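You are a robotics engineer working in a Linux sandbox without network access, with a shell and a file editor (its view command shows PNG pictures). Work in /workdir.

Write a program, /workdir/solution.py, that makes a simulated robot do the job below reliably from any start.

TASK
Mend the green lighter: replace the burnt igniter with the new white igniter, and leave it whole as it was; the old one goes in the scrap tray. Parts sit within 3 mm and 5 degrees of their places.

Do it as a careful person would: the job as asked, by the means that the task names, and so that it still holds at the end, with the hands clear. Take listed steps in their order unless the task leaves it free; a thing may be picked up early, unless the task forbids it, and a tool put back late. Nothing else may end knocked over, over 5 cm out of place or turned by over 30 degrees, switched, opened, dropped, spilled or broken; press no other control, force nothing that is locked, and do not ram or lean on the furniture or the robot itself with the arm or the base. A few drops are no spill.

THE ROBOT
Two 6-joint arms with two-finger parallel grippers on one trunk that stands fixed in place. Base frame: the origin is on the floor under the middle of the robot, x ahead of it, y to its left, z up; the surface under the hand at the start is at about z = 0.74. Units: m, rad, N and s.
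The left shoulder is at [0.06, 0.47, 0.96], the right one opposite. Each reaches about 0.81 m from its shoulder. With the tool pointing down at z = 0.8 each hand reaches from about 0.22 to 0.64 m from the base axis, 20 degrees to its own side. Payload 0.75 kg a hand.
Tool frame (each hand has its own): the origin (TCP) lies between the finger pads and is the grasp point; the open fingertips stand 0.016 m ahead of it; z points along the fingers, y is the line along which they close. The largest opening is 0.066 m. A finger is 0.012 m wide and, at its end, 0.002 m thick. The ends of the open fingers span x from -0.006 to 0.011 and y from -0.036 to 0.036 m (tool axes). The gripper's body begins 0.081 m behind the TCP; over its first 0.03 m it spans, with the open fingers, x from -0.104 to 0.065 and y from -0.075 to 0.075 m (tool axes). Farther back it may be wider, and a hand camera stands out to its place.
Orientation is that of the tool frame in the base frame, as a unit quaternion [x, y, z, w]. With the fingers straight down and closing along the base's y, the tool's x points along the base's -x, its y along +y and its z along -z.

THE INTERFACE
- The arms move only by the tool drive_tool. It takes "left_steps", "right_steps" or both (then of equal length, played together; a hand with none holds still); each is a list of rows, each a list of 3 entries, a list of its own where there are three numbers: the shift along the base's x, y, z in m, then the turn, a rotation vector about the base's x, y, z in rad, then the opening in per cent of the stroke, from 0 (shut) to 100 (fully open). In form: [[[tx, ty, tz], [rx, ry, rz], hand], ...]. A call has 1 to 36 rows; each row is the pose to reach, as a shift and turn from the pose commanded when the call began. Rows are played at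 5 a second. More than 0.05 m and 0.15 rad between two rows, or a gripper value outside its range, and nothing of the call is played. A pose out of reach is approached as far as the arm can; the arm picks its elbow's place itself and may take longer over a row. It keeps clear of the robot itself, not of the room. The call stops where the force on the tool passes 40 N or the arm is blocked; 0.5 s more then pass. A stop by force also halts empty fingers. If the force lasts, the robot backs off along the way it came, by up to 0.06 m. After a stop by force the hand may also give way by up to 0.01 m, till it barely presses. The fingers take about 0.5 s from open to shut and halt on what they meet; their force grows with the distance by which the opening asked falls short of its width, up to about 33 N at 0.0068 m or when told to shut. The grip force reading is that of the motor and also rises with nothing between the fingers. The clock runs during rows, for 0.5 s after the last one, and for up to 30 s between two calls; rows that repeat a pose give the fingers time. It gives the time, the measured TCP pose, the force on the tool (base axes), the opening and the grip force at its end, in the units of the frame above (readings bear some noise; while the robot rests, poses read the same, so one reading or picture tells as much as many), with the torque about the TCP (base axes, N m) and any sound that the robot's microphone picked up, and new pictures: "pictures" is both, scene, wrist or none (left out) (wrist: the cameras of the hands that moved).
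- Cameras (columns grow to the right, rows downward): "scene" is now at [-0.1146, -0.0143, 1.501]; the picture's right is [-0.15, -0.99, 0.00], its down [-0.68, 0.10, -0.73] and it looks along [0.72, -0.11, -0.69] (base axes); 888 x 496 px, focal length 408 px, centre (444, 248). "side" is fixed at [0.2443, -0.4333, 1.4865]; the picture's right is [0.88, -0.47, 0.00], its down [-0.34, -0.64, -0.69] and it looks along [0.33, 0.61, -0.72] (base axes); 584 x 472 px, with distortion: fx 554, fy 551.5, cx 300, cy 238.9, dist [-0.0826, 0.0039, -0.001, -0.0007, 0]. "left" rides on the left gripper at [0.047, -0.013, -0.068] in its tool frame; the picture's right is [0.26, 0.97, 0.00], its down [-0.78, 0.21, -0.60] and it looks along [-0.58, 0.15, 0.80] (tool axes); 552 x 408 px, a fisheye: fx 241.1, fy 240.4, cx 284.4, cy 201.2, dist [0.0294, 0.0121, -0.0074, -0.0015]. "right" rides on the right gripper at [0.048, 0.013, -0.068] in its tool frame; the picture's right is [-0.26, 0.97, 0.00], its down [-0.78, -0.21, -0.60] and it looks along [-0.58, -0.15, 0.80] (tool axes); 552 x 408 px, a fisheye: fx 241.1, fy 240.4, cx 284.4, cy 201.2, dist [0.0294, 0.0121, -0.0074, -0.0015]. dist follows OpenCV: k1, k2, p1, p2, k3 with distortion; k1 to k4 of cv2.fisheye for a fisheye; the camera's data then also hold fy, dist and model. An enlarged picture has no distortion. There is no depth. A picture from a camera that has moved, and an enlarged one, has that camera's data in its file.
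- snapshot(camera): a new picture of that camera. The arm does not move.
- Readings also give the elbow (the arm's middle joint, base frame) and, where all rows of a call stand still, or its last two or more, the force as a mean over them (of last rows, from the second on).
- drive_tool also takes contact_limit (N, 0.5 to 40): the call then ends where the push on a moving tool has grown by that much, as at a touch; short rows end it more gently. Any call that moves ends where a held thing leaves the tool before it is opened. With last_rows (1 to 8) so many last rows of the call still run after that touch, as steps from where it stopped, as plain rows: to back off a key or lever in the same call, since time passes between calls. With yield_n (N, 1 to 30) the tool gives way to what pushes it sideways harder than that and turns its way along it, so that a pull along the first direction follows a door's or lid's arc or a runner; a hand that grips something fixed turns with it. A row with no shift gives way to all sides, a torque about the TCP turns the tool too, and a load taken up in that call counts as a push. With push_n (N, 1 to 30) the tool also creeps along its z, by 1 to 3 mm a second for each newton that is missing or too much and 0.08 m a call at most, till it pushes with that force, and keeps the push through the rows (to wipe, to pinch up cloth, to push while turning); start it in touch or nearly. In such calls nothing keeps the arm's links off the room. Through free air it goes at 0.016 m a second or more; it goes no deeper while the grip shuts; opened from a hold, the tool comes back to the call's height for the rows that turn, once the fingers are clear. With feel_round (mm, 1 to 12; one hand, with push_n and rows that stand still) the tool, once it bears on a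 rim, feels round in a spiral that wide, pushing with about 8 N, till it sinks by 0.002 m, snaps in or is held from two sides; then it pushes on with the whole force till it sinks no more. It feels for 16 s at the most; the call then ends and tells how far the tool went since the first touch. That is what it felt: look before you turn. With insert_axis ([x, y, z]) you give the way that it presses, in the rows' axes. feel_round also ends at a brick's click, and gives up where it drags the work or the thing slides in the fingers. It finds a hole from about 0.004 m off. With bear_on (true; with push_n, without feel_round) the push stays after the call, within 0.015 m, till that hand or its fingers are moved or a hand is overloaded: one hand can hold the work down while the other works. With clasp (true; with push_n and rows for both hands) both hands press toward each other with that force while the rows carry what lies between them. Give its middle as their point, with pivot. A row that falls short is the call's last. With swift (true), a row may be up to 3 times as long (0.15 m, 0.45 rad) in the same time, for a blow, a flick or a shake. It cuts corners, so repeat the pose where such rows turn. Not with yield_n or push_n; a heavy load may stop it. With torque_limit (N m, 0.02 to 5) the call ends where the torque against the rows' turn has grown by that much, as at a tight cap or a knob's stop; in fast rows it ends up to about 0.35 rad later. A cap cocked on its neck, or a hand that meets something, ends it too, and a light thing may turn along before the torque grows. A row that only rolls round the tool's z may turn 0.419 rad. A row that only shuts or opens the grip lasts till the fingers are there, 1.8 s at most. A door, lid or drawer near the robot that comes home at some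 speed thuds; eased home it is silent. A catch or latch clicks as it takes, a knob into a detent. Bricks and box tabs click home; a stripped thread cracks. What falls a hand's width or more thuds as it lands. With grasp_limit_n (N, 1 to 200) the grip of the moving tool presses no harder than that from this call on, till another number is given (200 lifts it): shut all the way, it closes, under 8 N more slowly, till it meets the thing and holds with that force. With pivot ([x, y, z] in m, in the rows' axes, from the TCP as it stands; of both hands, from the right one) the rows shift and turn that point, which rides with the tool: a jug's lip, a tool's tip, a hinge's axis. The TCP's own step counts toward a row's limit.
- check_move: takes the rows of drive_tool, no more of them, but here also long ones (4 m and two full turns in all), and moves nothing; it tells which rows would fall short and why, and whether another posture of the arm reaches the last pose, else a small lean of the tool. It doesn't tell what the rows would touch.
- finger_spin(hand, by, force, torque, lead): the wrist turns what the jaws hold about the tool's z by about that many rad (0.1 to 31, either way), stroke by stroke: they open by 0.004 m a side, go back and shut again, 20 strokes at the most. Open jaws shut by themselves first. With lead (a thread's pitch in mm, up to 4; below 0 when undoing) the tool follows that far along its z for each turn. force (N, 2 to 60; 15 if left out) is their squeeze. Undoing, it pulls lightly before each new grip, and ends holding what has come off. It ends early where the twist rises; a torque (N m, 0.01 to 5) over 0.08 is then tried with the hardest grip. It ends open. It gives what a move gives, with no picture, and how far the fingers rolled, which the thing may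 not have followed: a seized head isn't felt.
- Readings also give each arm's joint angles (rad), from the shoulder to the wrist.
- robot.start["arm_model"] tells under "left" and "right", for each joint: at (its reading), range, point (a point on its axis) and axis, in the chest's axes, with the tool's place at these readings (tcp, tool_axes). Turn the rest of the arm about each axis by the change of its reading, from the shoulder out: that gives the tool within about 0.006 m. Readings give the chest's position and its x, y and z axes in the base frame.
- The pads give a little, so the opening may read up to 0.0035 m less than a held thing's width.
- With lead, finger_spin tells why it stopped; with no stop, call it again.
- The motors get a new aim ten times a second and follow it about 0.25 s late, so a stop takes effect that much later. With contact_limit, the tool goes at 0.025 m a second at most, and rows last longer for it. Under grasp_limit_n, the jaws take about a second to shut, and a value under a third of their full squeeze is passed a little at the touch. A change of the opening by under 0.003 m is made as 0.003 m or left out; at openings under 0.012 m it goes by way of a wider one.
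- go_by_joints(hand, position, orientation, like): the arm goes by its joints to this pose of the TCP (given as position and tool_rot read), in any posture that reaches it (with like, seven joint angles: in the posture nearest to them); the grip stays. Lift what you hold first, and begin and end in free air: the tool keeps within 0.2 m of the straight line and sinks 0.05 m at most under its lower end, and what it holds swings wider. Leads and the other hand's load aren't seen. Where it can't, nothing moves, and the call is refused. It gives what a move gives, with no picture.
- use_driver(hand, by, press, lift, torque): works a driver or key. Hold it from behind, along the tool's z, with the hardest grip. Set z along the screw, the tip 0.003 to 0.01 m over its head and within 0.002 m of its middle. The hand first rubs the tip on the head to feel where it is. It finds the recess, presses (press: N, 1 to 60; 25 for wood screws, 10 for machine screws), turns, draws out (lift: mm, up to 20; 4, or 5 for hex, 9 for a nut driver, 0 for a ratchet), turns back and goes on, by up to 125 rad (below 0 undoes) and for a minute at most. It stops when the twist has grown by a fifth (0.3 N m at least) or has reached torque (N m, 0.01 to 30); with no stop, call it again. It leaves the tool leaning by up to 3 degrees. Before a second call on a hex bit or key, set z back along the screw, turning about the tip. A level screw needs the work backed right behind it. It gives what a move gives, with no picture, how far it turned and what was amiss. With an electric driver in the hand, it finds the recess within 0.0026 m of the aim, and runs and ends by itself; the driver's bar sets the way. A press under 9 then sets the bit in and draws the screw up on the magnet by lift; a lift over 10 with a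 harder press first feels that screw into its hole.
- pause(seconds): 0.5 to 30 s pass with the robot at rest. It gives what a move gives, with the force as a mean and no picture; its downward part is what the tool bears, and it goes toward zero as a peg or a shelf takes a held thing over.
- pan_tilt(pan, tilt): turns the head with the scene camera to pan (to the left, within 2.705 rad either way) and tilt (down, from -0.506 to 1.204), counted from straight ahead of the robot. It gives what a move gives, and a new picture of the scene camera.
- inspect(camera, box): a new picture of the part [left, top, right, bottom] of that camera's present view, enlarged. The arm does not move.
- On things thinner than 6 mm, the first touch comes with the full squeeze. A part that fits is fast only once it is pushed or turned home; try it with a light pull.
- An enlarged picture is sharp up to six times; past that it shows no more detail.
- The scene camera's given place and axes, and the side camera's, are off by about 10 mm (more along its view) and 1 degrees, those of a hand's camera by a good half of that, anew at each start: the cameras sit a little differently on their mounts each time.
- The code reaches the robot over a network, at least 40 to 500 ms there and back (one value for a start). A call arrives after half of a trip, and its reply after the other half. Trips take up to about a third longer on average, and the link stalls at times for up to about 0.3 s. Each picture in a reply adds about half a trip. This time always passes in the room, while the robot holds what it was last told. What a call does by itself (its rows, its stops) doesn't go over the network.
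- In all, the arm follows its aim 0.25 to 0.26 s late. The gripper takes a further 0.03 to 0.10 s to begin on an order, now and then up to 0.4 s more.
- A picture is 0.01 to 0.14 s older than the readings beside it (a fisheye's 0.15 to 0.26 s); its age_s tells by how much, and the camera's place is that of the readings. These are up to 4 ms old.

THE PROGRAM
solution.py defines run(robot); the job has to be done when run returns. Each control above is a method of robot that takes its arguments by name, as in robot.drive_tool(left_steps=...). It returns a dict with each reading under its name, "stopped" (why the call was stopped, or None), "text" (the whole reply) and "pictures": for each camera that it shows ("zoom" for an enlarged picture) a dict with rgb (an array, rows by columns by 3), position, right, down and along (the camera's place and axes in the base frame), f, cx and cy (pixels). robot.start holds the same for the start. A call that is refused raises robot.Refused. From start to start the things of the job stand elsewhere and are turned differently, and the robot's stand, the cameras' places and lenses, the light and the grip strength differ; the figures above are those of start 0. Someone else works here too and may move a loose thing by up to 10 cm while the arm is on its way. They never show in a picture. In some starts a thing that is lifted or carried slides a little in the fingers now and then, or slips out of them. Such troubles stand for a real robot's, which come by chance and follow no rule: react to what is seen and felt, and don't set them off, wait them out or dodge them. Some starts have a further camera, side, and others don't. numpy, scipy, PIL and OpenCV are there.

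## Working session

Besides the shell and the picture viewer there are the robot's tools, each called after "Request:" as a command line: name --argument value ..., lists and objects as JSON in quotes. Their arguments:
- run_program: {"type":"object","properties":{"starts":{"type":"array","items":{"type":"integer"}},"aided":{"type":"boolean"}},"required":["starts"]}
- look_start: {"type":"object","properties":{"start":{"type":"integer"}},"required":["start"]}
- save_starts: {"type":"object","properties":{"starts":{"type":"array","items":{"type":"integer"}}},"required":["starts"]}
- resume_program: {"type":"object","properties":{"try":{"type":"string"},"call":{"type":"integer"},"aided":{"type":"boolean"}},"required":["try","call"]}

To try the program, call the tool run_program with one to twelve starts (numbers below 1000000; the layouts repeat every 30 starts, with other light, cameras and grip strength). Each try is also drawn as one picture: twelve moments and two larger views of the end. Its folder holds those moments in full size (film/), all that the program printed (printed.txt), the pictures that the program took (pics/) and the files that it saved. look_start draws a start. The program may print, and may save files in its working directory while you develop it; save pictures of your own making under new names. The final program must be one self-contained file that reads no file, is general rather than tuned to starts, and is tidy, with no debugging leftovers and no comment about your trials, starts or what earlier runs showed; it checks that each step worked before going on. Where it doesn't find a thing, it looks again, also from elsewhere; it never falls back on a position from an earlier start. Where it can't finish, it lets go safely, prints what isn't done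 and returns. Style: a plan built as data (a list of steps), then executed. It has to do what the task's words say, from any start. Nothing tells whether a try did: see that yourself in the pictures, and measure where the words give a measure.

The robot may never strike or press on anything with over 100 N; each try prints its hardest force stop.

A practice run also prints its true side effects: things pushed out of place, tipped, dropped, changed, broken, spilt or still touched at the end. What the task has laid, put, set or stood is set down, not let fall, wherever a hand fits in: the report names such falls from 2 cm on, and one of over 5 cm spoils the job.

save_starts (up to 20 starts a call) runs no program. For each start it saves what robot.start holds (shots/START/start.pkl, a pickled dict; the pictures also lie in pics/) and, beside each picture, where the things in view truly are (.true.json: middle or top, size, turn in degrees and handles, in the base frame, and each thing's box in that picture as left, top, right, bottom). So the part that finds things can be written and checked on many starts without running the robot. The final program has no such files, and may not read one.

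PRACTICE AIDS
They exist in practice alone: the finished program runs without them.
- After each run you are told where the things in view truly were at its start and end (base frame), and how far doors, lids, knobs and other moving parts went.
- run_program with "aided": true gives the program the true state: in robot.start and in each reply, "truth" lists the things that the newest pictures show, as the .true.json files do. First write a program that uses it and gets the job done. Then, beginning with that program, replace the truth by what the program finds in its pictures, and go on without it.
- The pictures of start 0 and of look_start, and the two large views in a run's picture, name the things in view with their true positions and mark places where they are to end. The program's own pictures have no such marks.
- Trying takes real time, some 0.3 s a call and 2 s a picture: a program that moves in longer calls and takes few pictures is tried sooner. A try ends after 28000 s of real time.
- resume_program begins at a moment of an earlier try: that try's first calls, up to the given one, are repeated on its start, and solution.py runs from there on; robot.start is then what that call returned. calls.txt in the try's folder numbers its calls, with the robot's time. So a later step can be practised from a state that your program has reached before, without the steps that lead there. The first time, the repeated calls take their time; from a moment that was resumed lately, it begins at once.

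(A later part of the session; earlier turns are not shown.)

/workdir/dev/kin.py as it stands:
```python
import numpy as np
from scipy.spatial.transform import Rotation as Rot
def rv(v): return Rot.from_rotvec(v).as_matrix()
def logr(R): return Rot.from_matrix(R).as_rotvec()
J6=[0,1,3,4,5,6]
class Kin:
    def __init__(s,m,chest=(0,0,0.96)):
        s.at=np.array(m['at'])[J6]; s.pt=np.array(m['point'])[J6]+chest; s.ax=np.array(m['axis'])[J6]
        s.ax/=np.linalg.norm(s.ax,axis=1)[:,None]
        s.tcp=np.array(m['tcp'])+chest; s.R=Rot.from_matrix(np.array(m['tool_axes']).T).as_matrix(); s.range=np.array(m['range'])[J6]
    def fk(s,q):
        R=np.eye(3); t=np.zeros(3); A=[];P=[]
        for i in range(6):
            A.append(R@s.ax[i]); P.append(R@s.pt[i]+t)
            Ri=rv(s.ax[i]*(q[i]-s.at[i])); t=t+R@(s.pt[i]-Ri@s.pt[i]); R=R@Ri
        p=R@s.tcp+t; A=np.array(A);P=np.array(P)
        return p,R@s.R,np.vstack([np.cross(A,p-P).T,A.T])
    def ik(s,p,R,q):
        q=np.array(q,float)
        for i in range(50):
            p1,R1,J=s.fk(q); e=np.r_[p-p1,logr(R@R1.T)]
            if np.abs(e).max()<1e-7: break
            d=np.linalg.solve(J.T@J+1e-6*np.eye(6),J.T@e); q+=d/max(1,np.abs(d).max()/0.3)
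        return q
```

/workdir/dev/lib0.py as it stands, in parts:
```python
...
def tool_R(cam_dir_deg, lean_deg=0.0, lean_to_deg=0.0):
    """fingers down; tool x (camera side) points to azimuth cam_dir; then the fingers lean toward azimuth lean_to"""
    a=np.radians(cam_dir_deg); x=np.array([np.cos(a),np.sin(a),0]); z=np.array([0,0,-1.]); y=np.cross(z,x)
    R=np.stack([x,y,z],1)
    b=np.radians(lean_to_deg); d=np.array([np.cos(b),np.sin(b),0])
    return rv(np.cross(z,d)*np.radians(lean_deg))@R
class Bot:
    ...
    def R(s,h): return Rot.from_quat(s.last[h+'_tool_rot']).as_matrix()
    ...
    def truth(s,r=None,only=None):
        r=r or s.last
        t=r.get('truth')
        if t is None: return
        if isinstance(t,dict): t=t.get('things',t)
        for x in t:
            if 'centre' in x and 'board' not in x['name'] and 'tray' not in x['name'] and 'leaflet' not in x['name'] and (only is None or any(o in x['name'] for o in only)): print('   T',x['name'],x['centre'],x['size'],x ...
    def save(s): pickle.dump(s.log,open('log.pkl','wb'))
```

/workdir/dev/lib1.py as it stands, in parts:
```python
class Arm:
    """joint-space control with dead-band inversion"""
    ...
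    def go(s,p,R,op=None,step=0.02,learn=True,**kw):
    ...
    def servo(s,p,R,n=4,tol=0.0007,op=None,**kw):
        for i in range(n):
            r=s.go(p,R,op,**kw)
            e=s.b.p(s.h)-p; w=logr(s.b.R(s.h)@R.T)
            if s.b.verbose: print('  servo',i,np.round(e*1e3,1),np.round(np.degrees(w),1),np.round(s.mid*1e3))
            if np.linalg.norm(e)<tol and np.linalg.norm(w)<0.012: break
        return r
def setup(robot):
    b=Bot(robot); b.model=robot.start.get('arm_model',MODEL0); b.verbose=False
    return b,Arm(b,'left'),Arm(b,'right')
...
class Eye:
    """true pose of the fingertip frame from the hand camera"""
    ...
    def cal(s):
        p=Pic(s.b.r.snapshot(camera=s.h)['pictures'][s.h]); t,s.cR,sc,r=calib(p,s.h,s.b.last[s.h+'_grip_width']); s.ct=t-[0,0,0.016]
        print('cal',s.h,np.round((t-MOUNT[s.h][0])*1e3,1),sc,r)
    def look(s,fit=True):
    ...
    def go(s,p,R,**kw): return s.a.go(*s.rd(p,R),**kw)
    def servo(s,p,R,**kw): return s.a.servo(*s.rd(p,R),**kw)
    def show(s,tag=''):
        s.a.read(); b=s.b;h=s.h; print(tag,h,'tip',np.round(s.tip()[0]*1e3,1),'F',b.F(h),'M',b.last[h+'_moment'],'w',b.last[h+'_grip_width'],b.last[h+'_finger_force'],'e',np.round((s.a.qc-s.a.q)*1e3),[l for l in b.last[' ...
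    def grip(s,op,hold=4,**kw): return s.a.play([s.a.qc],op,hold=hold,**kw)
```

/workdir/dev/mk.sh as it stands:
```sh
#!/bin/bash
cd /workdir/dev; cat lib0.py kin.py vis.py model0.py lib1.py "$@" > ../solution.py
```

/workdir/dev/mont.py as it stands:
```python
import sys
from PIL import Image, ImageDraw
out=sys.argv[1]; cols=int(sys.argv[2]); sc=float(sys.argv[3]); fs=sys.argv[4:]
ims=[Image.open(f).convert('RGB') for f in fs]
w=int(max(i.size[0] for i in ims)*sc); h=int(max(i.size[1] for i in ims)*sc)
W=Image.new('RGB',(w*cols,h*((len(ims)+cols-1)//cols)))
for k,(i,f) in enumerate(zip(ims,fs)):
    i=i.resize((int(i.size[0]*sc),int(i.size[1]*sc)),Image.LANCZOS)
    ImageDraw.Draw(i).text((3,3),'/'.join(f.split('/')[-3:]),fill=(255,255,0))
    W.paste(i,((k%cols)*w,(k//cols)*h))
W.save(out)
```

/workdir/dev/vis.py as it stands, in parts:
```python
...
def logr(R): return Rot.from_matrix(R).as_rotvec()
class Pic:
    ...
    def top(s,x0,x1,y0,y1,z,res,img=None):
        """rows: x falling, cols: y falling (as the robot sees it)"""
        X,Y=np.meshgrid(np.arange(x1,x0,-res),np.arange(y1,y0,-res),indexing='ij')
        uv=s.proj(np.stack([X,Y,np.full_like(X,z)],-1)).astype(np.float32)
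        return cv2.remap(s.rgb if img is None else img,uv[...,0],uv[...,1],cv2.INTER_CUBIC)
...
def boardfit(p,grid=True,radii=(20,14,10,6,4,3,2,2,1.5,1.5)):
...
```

View /tmp/m1.png

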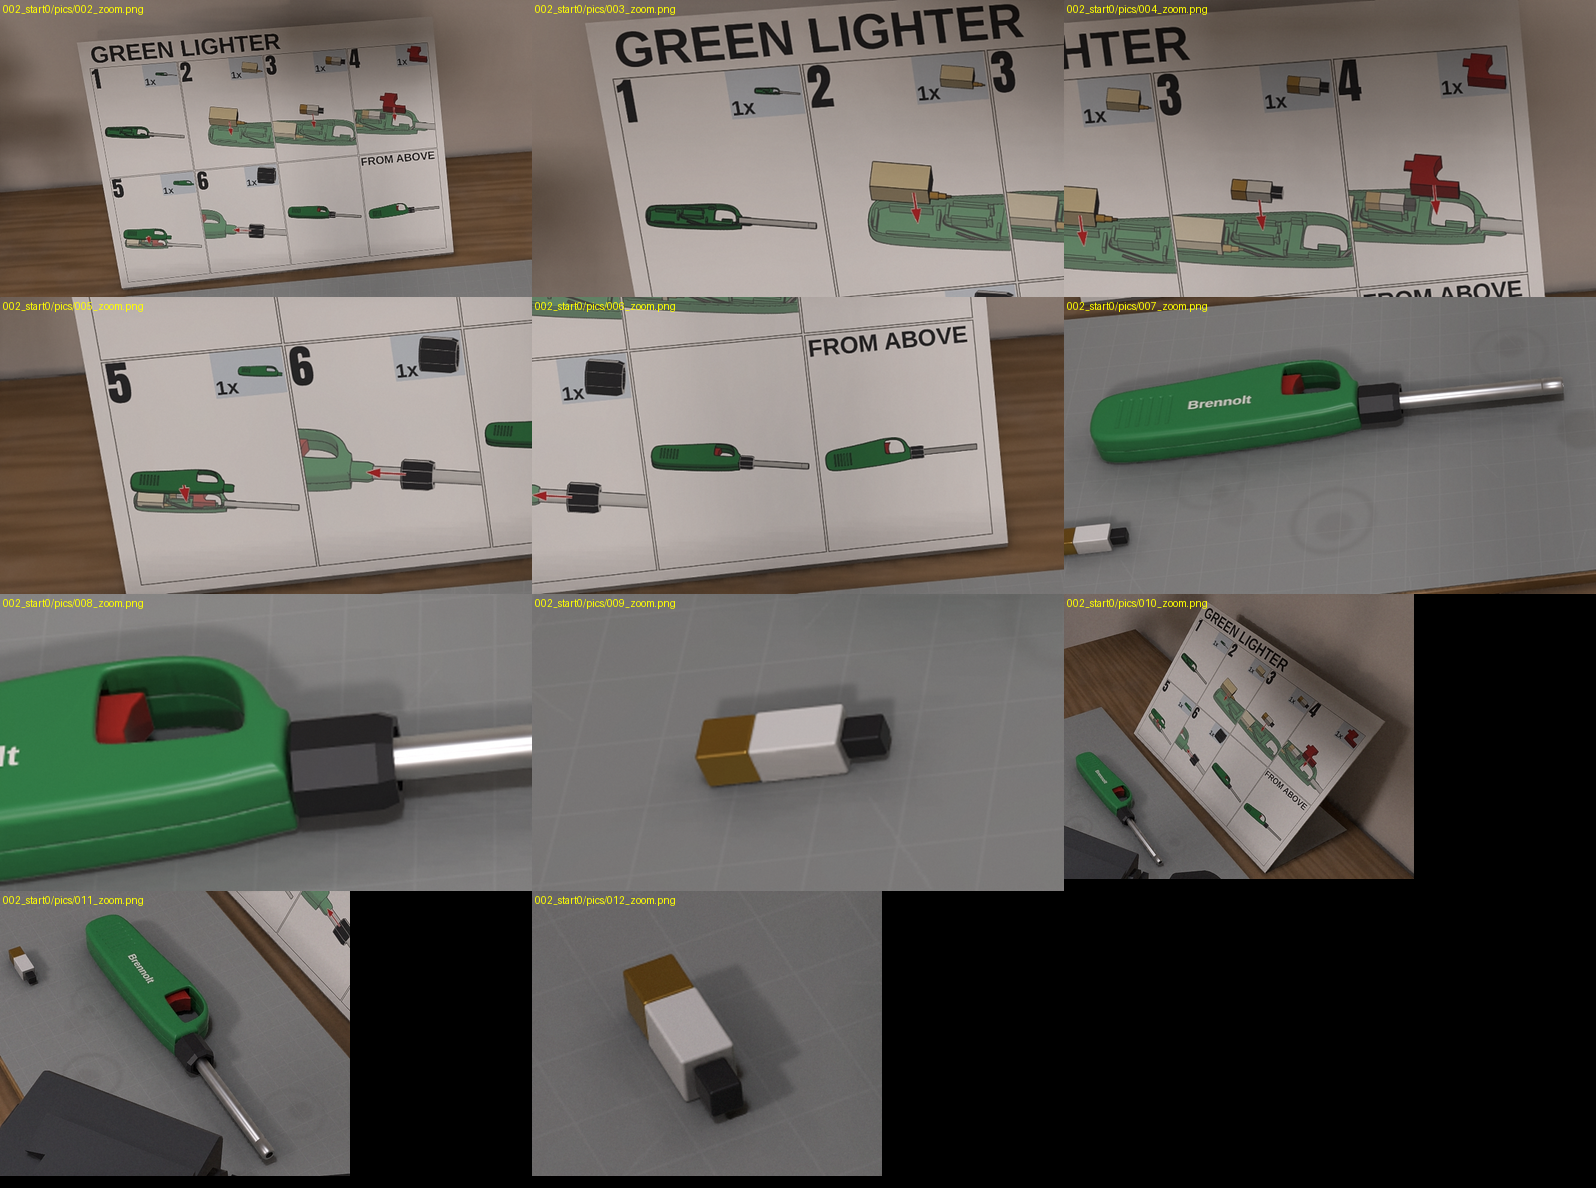

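View /tmp/m2.png

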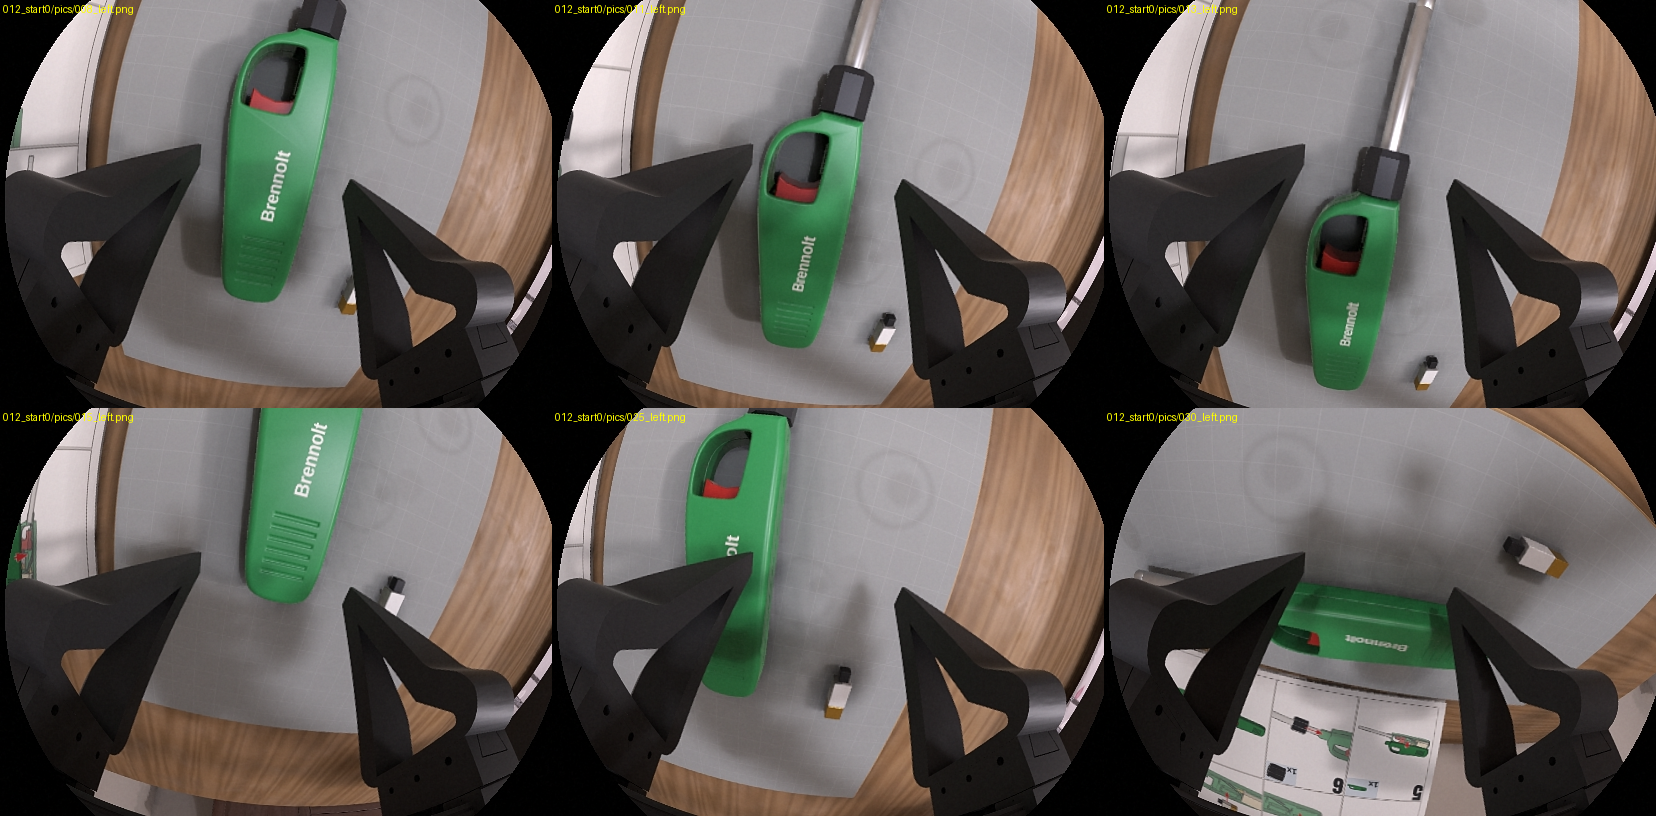

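```bash
cd /workdir; cat > dev/st.py <<'EOF'
def dump(b,L,Rr,E,G,name='state.pkl'):
    pickle.dump(dict(cp=b.cp,cR=b.cR,op=b.op,model=b.model,arms=[(a.qc,a.mid) for a in (L,Rr)],eyes=[(e.ct,getattr(e,'cR',None),e.dp,e.dR) for e in (E,G)]),open(name,'wb')); b.save()
def restore(robot,f):
    d=pickle.load(open(f,'rb')); b=Bot(robot); b.model=d['model']; b.verbose=False; b.cp,b.cR,b.op=d['cp'],d['cR'],d['op']
    L,Rr=Arm(b,'left'),Arm(b,'right'); E,G=Eye(L),Eye(Rr)
    for a,x in zip((L,Rr),d['arms']): a.qc,a.mid=x
    for e,x in zip((E,G),d['eyes']): e.ct,e.cR,e.dp,e.dR=x
    return b,L,Rr,E,G
def thing(rep,name):
    for t in rep['truth']:
        if name in t['name'] and 'centre' in t: return np.array(t['centre']),t['yaw']
EOF
cat > dev/e9.py <<'EOF'
def run(robot):
    b,L,Rr=setup(robot); E=Eye(L); G=Eye(Rr)
    RL=tool_R(-90,22,-90); RR=tool_R(90,24,90)
    Rr.go([0.33,-0.25,0.98],tool_R(120,15,90)); G.cal()
    L.go([0.50,0.25,0.95],RL); E.go([0.572,0.195,0.84],RL); E.cal(); E.look()
    E.servo([0.572,0.195,0.80],RL); E.look()
    E.servo([0.573,0.195,0.758],RL); E.grip(0); E.show('grip')
    E.go([0.573,0.195,0.80],RL); E.show('up'); p,rep=E.look(False); b.truth(rep,['lighter'])
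    E.go([0.361,0.01,0.80],RL); E.look()
    E.servo([0.361,0.01,0.76],RL); E.go([0.361,0.01,0.746],RL,learn=False); E.show('down')
    p,rep=E.look(False); b.truth(rep,['lighter','collar'])
    G.go([0.353,-0.12,0.86],RR); G.look(); G.go([0.353,-0.09,0.81],RR); G.look()
    robot.snapshot(camera='scene')
    dump(b,L,Rr,E,G)
EOF
dev/mk.sh st.py e9.py
```

```text
(no output)
```

Request:
run_program --starts '[0]' --aided true

```text
start 0: the program ran to its end; ended at 37 s after 31 calls; force stops 0; side effects: gl shell was pushed out of place; gl shell is still touched; gl cover is still touched; picture: runs/013_start0/film.png
truly, at the start (base frame, m): white igniter middle [0.485, 0.285, 0.757], turned -90.0 degrees; red trigger middle [0.574, 0.172, 0.764], turned -90.0 degrees; green case cover middle [0.572, 0.202, 0.771], turned -90.0 degrees; nose collar middle [0.565, 0.116, 0.764], turned 88.0 degrees; scrap tray top [0.485, -0.135, 0.755], turned -90.0 degrees; scrap tray middle [0.485, -0.135, 0.762], turned -90.0 degrees; green lighter middle [0.572, 0.146, 0.76], turned -90.0 degrees; gas lighter board middle [0.555, 0.12, 0.745], turned -90.0 degrees
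truly, at the end (base frame, m): white igniter middle [0.485, 0.285, 0.757], turned -90.0 degrees; red trigger middle [0.367, -0.013, 0.754], turned -90.0 degrees; green case cover middle [0.364, 0.017, 0.76], turned -90.0 degrees; nose collar middle [0.357, -0.069, 0.753], turned 2.0 degrees; scrap tray top [0.485, -0.135, 0.755], turned -90.0 degrees; green lighter middle [0.364, -0.039, 0.749], turned -90.0 degrees; scrap tray middle [0.485, -0.135, 0.762], turned -90.0 degrees; gas lighter board middle [0.555, 0.12, 0.745], turned -90.0 degrees; gas lighter leaflet middle [0.807, 0.122, 0.873], turned -88.0 degrees
cal right [-5.6  3.8 -9.9] 0.31540936 (100, np.float64(0.07864806381243987))
cal left [ 2.6  3.4 -6.6] 0.39999995 (110, np.float64(0.0655102854872152))
look left tip [569.1 195.8 833.9] dp [ 0.8 -2.6  2.7] dR [-0.  -0.2 -0.1] 252 0.07
look left tip [571.4 195.5 799.2] dp [ 1.  -2.7  1.8] dR [-0.1 -0.3 -0. ] 232 0.07
grip left tip [574.8 194.6 759.1] F [ 9.1 -3.6 -1.5] M [0.05, 0.17, -0.13] w 0.0489 32.9 e [ -8. -35. -15.  24.   2. -20.] []
up left tip [574.  194.5 798.9] F [ 2.4 -1.4 -5.1] M [-0.08, -0.18, 0.03] w 0.0489 32.2 e [ -4. -37. -22.  20.   9. -15.] []
   T green lighter [0.573, 0.145, 0.801] [0.294, 0.054, 0.018] -90.0 0 [0.79, 0.811]
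look left tip [360.    9.9 802.4] dp [-1.1 -2.5  1.4] dR [-0.   0.1 -0.2] 101 0.1
down left tip [361.6   9.9 748.2] F [-4.6  4.9  5.2] M [0.25, 0.21, -0.09] w 0.0489 32.9 e [-10.  11.  -8.  45. -15. -50.] []
   T nose collar [0.356, -0.068, 0.753] [0.024, 0.024, 0.026] 2.0 90 [0.741, 0.765]
   T green lighter [0.363, -0.038, 0.749] [0.294, 0.054, 0.018] -90.0 0 [0.74, 0.759]
look right tip [ 345.2 -125.   851.7] dp [-3.3  2.8 -0.2] dR [1.1 1.9 3. ] 53 0.08
look right tip [ 351.6 -103.7  807.8] dp [-3.1 -6.1  2.7] dR [-1.1  1.4  3.5] 39 0.58
```

```bash
cd /workdir; ls runs/013_start0/pics/*.png; tail -5 runs/013_start0/calls.txt; python3 dev/mont.py /tmp/m2.png 3 1.0 $(ls runs/013_start0/pics/*.png | tail -6)
```

```text
runs/013_start0/pics/000_left.png
runs/013_start0/pics/000_right.png
runs/013_start0/pics/000_scene.png
runs/013_start0/pics/000_side.png
runs/013_start0/pics/002_right.png
runs/013_start0/pics/006_left.png
runs/013_start0/pics/007_left.png
runs/013_start0/pics/013_left.png
runs/013_start0/pics/021_left.png
runs/013_start0/pics/024_left.png
runs/013_start0/pics/031_left.png
runs/013_start0/pics/033_right.png
runs/013_start0/pics/035_right.png
runs/013_start0/pics/036_scene.png
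27 35.2 s drive_tool
28 35.3 s snapshot
29 36.8 s drive_tool
30 36.9 s snapshot
31 37.1 s snapshot
```

View /tmp/m2.png

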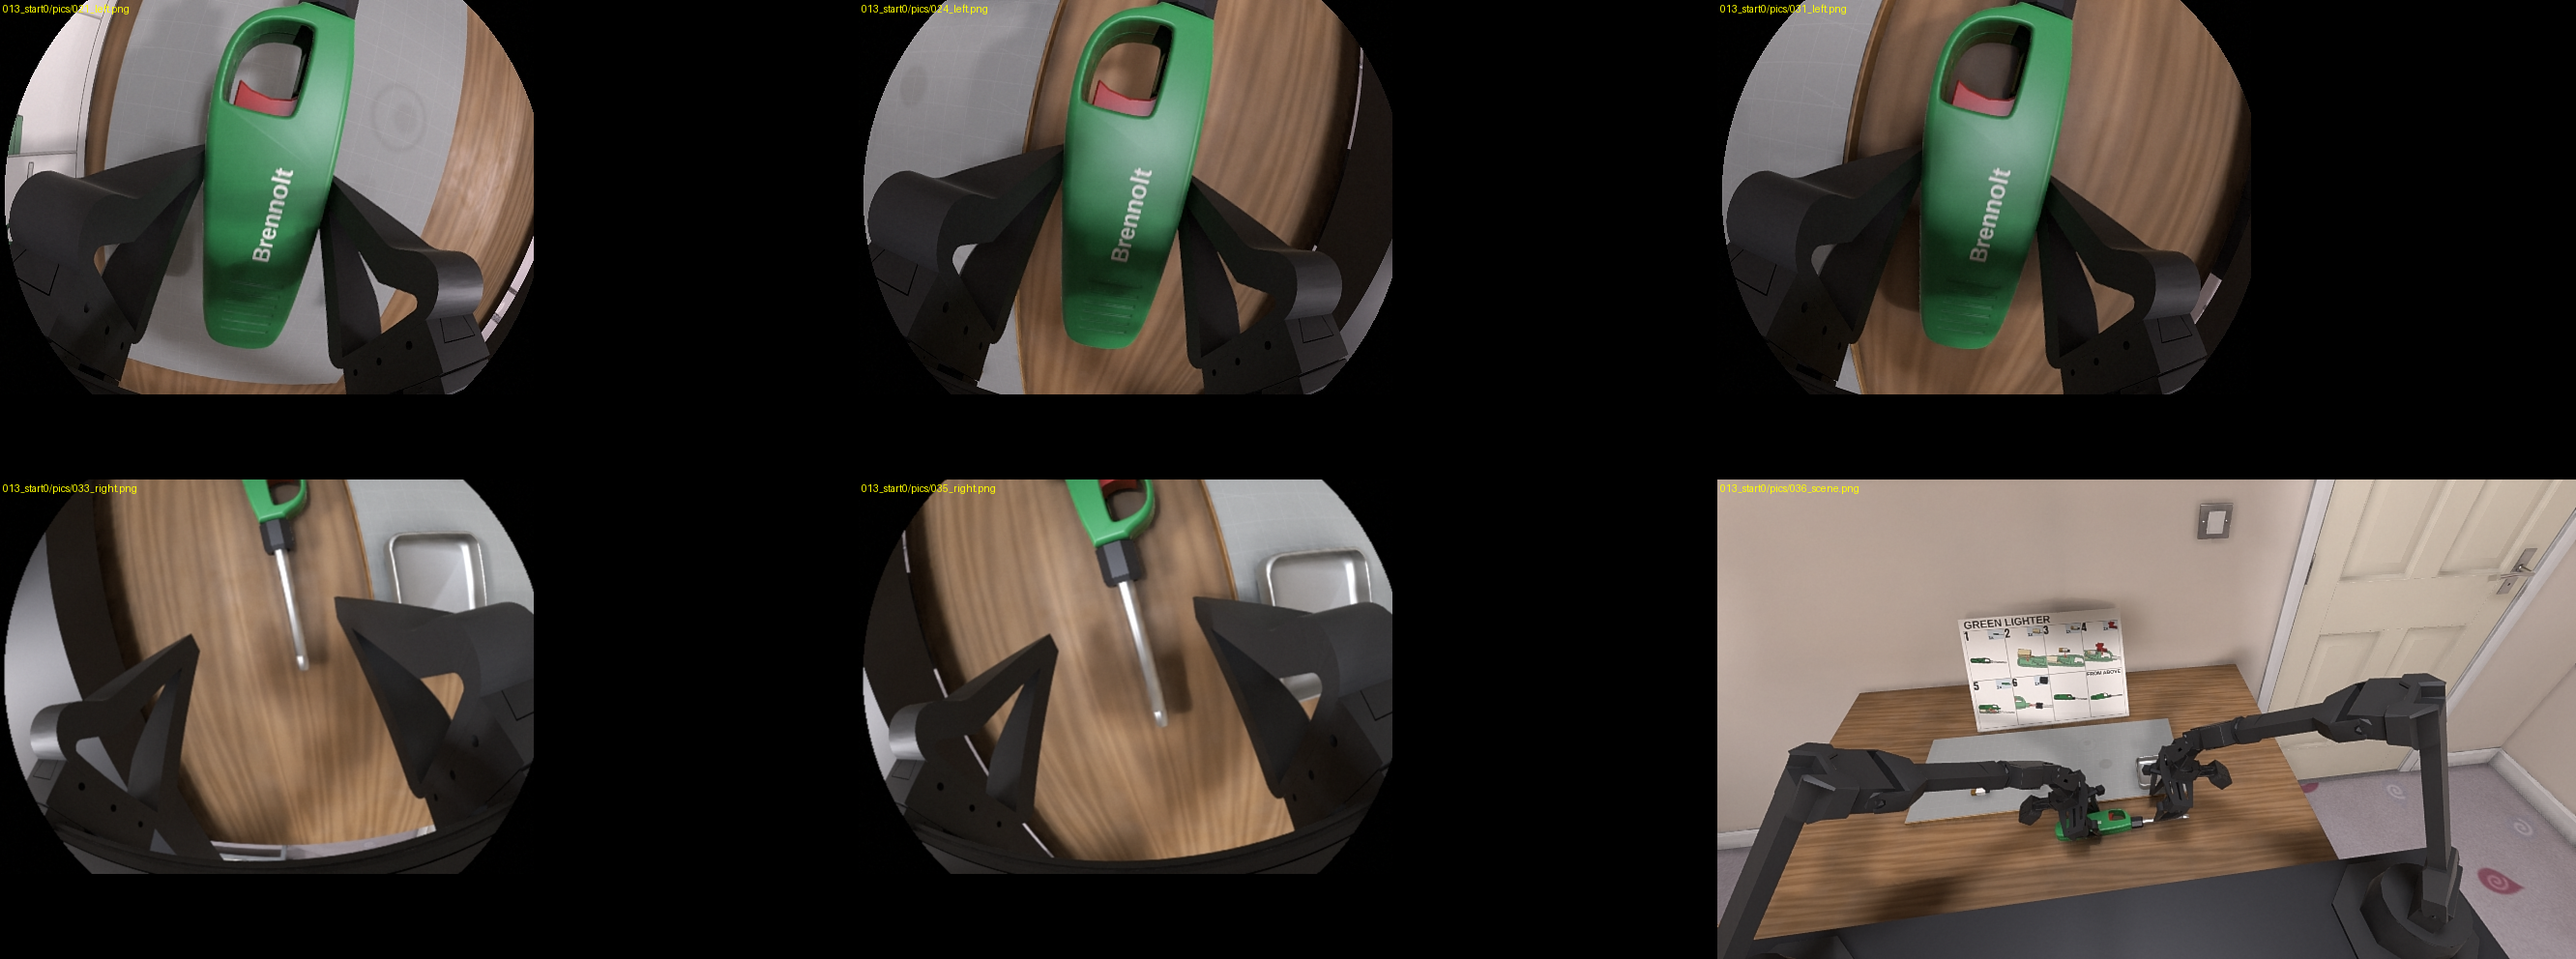

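```bash
cd /workdir; cat > /tmp/a1.py <<'EOF'
import sys; sys.path.insert(0,'dev')
from vis import *
import pickle,glob
out={}
fs=[f'runs/005_start0/pics/{n:03d}_left.png' for n in (24,30,36,42,47,53,59,65)]+sorted(glob.glob('runs/012_start0/pics/*left.png'))[1:]+['runs/013_start0/pics/007_left.png','runs/013_start0/pics/013_left.png']
ims=[]
for f in fs:
    p=Pic(f); r=boardfit(p,False); print(f,r[0],round(r[1],2),p.t,np.round((p.t-p.t0)*1e3,1),np.round(np.degrees(logr(p.R@p.R0.T)),1))
    out[f]=(p.t,p.R)
    im=p.top(0.535,0.61,-0.01,0.305,0.777,0.0005).clip(0,255).astype(np.uint8).copy(); cv2.putText(im,f[5:8]+f[-13:-9],(2,12),0,0.45,(255,255,0),1); ims.append(im)
pickle.dump(out,open('dev/poses.pkl','wb'))
while len(ims)%3: ims.append(ims[0]*0)
cv2.imwrite('/tmp/m.png',np.vstack([np.hstack(ims[i:i+3]) for i in range(0,len(ims),3)])[:,:,::-1])
EOF
python3 /tmp/a1.py
```

```text
runs/005_start0/pics/024_left.png 298 0.07 [0.5782 0.1029 0.9304] [-3.  -6.1 10.3] [-0.1 -0.5 -0.2]
runs/005_start0/pics/030_left.png 253 0.06 [0.5787 0.1429 0.9079] [-2.8 -5.4 10. ] [-0.1 -0.5 -0.2]
runs/005_start0/pics/036_left.png 227 0.08 [0.5813 0.1922 0.9133] [-3.1 -4.7 10.2] [-0.1 -0.4 -0.1]
runs/005_start0/pics/042_left.png 192 0.06 [0.5791 0.2434 0.9082] [-3.3 -4.9 10.6] [-0.  -0.5 -0.1]
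runs/005_start0/pics/047_left.png 177 0.05 [0.5791 0.2059 0.8956] [-2.6 -6.4  8.9] [-0.2 -0.4 -0.2]
runs/005_start0/pics/053_left.png 125 0.05 [0.5039 0.1893 0.8924] [0.9 2.1 4.9] [0.5 0.5 0.4]
runs/005_start0/pics/059_left.png 148 0.1 [0.464  0.1579 0.8883] [-21.8  -2.7  16.9] [-0.7  0.3 -1.8]
runs/005_start0/pics/065_left.png 158 0.11 [0.4917 0.2325 0.8828] [-4.6 -7.1  8.6] [-0.  -0.4 -0.4]
runs/012_start0/pics/005_left.png 282 0.06 [0.5739 0.1336 0.9428] [-2.9 -5.8 10.3] [-0.1 -0.4 -0.1]
runs/012_start0/pics/006_left.png 284 0.06 [0.574  0.1335 0.9429] [-2.9 -5.8 10.4] [-0.1 -0.5 -0.1]
runs/012_start0/pics/008_left.png 220 0.07 [0.5792 0.1841 0.9009] [-3.  -5.1 10.3] [-0.1 -0.5 -0.2]
runs/012_start0/pics/011_left.png 228 0.07 [0.5782 0.1355 0.8986] [-2.7 -5.6 10.1] [-0.1 -0.5 -0.2]
runs/012_start0/pics/013_left.png 179 0.05 [0.5837 0.1071 0.9004] [ 1.1 -0.   9.5] [-0.1  0.4 -0.1]
runs/012_start0/pics/015_left.png 179 0.06 [0.5793 0.2364 0.9018] [-3.1 -5.6  9.8] [-0.1 -0.5 -0.2]
runs/012_start0/pics/018_left.png 208 0.07 [0.5795 0.3437 0.893 ] [-2.9 -0.8 10.9] [-0.  -0.4 -0. ]
runs/012_start0/pics/021_left.png 213 0.07 [0.621  0.1825 0.8941] [-3.3 -3.8  9.2] [-0.2 -0.5 -0.2]
runs/012_start0/pics/023_left.png 201 0.15 [0.6402 0.1894 0.8839] [  0.3 -28.3   6. ] [2.8 0.3 1. ]
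runs/012_start0/pics/025_left.png 213 0.08 [0.5222 0.1841 0.8974] [-3.8 -4.  10.2] [-0.1 -0.4 -0.1]
runs/012_start0/pics/028_left.png 186 0.07 [0.4894 0.1365 0.8956] [-4.5 -1.5 10.3] [-0.4 -0.5 -0.1]
runs/012_start0/pics/030_left.png 172 0.08 [0.441  0.1936 0.868 ] [-8.2  1.9  6.9] [-0.   0.1 -0.4]
runs/012_start0/pics/033_left.png 212 0.08 [0.3817 0.2154 0.8591] [-12.   24.8  10.5] [-2.9 -0.4 -1.6]
runs/012_start0/pics/035_left.png 232 0.13 [0.4384 0.0754 0.8583] [-9.5 -0.8  5.3] [-0.  -0.1 -0.5]
runs/013_start0/pics/007_left.png 252 0.07 [0.5794 0.1814 0.9359] [-2.7 -4.8 10.9] [-0.1 -0.5 -0.1]
runs/013_start0/pics/013_left.png 232 0.07 [0.5806 0.1828 0.9016] [-2.9 -4.7 10.3] [-0.1 -0.4 -0.1]
```

View /tmp/m.png

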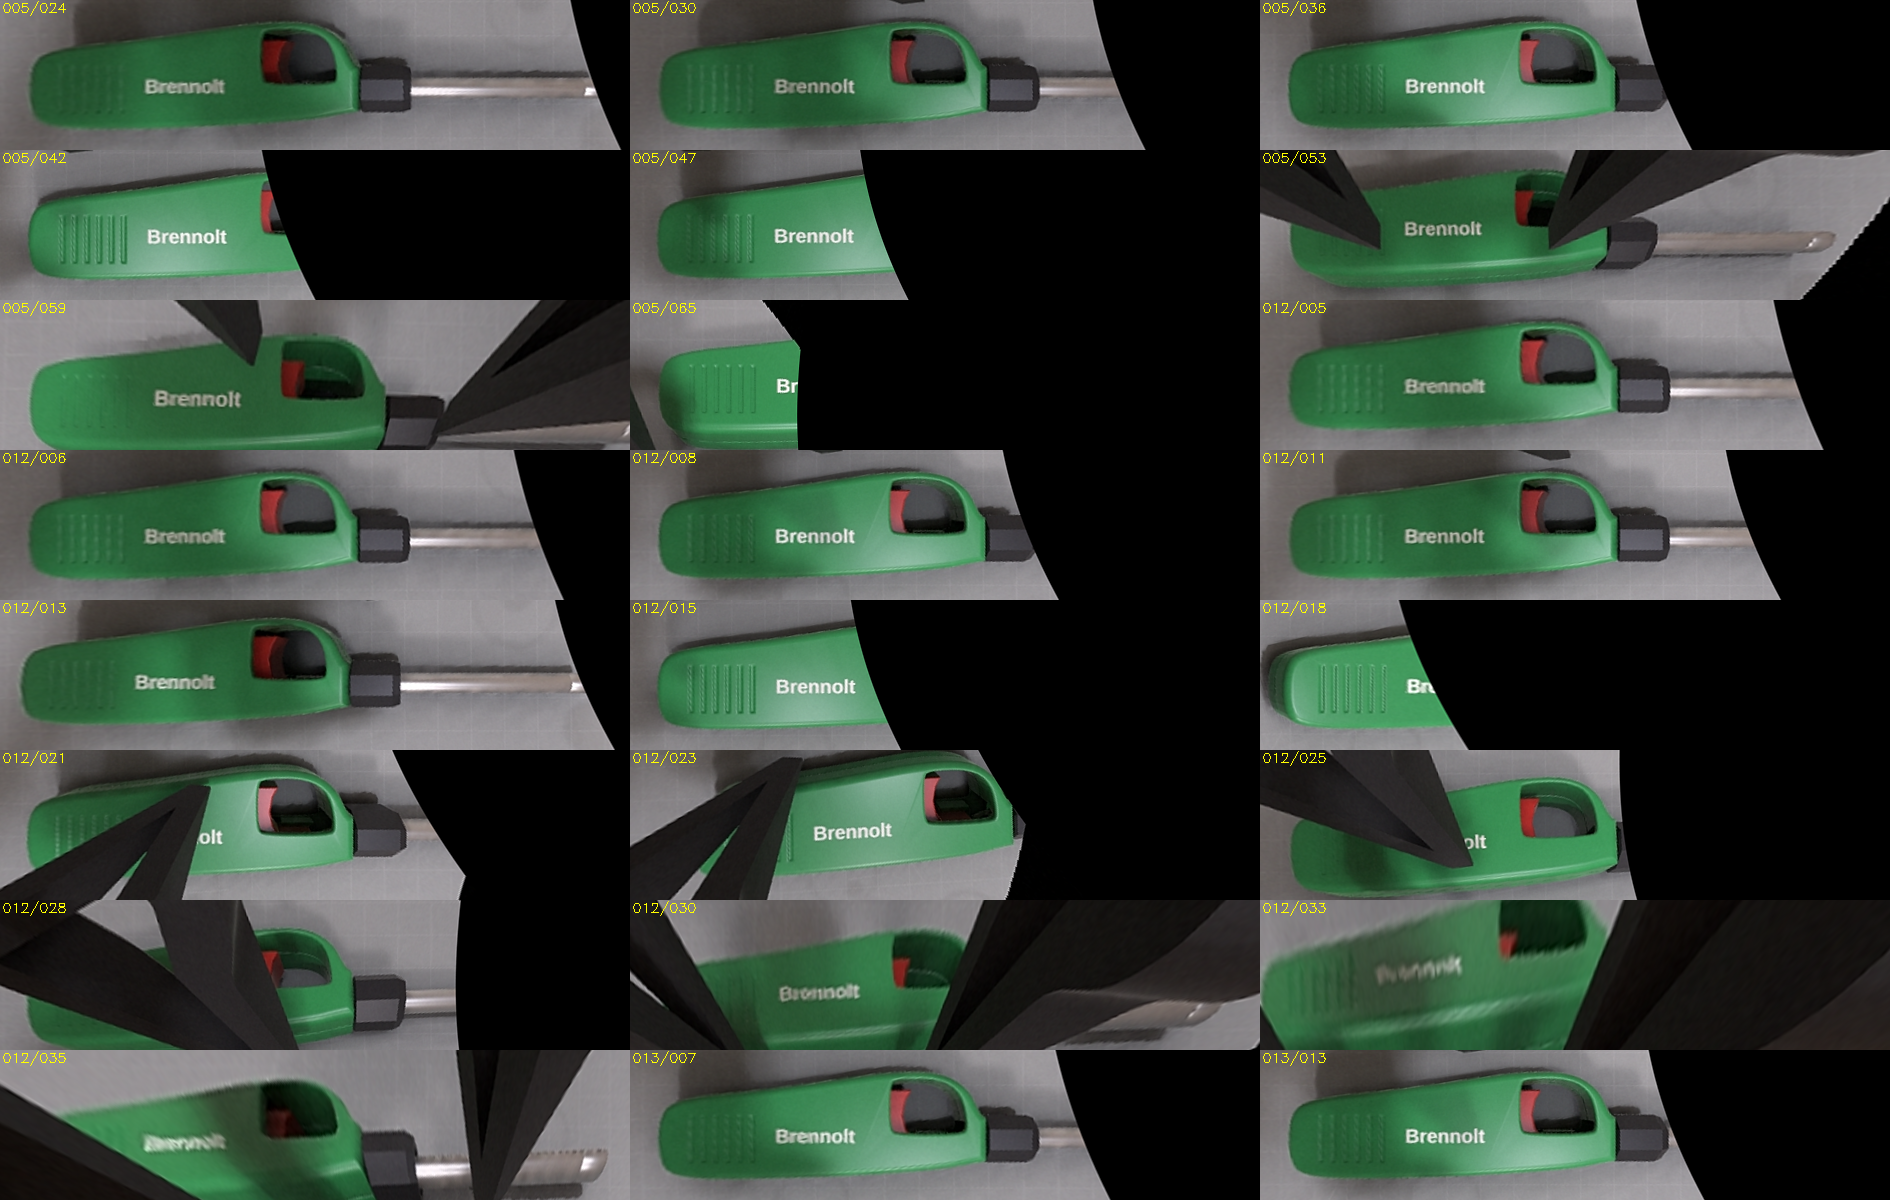

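```bash
cd /workdir; cat > /tmp/a2.py <<'EOF'
import sys; sys.path.insert(0,'dev')
from vis import *
import pickle,glob
P=pickle.load(open('dev/poses.pkl','rb'))
ims=[]
for f,z in (('runs/013_start0/pics/013_left.png',0.777),('runs/012_start0/pics/011_left.png',0.777),('runs/012_start0/pics/015_left.png',0.777)):
    p=Pic(f); p.t,p.R=P[f]
    im=p.top(0.538,0.606,0.08,0.30,z,0.000125).clip(0,255).astype(np.uint8).copy()
    for y in range(80,301,10):
        c=int((0.30-y/1000)/0.000125); cv2.line(im,(c,0),(c,12),(255,255,0),1); cv2.putText(im,str(y-146),(c+2,24),0,0.45,(255,255,0),1)
    for x in range(542,606,5):
        r=int((0.606-x/1000)/0.000125); cv2.line(im,(0,r),(12,r),(255,255,0),1); cv2.putText(im,str(x-572),(14,r+4),0,0.45,(255,255,0),1)
    ims.append(im)
cv2.imwrite('/tmp/m.png',np.vstack(ims[:2])[:,:,::-1])
EOF
python3 /tmp/a2.py
```

```text
(no output)
```

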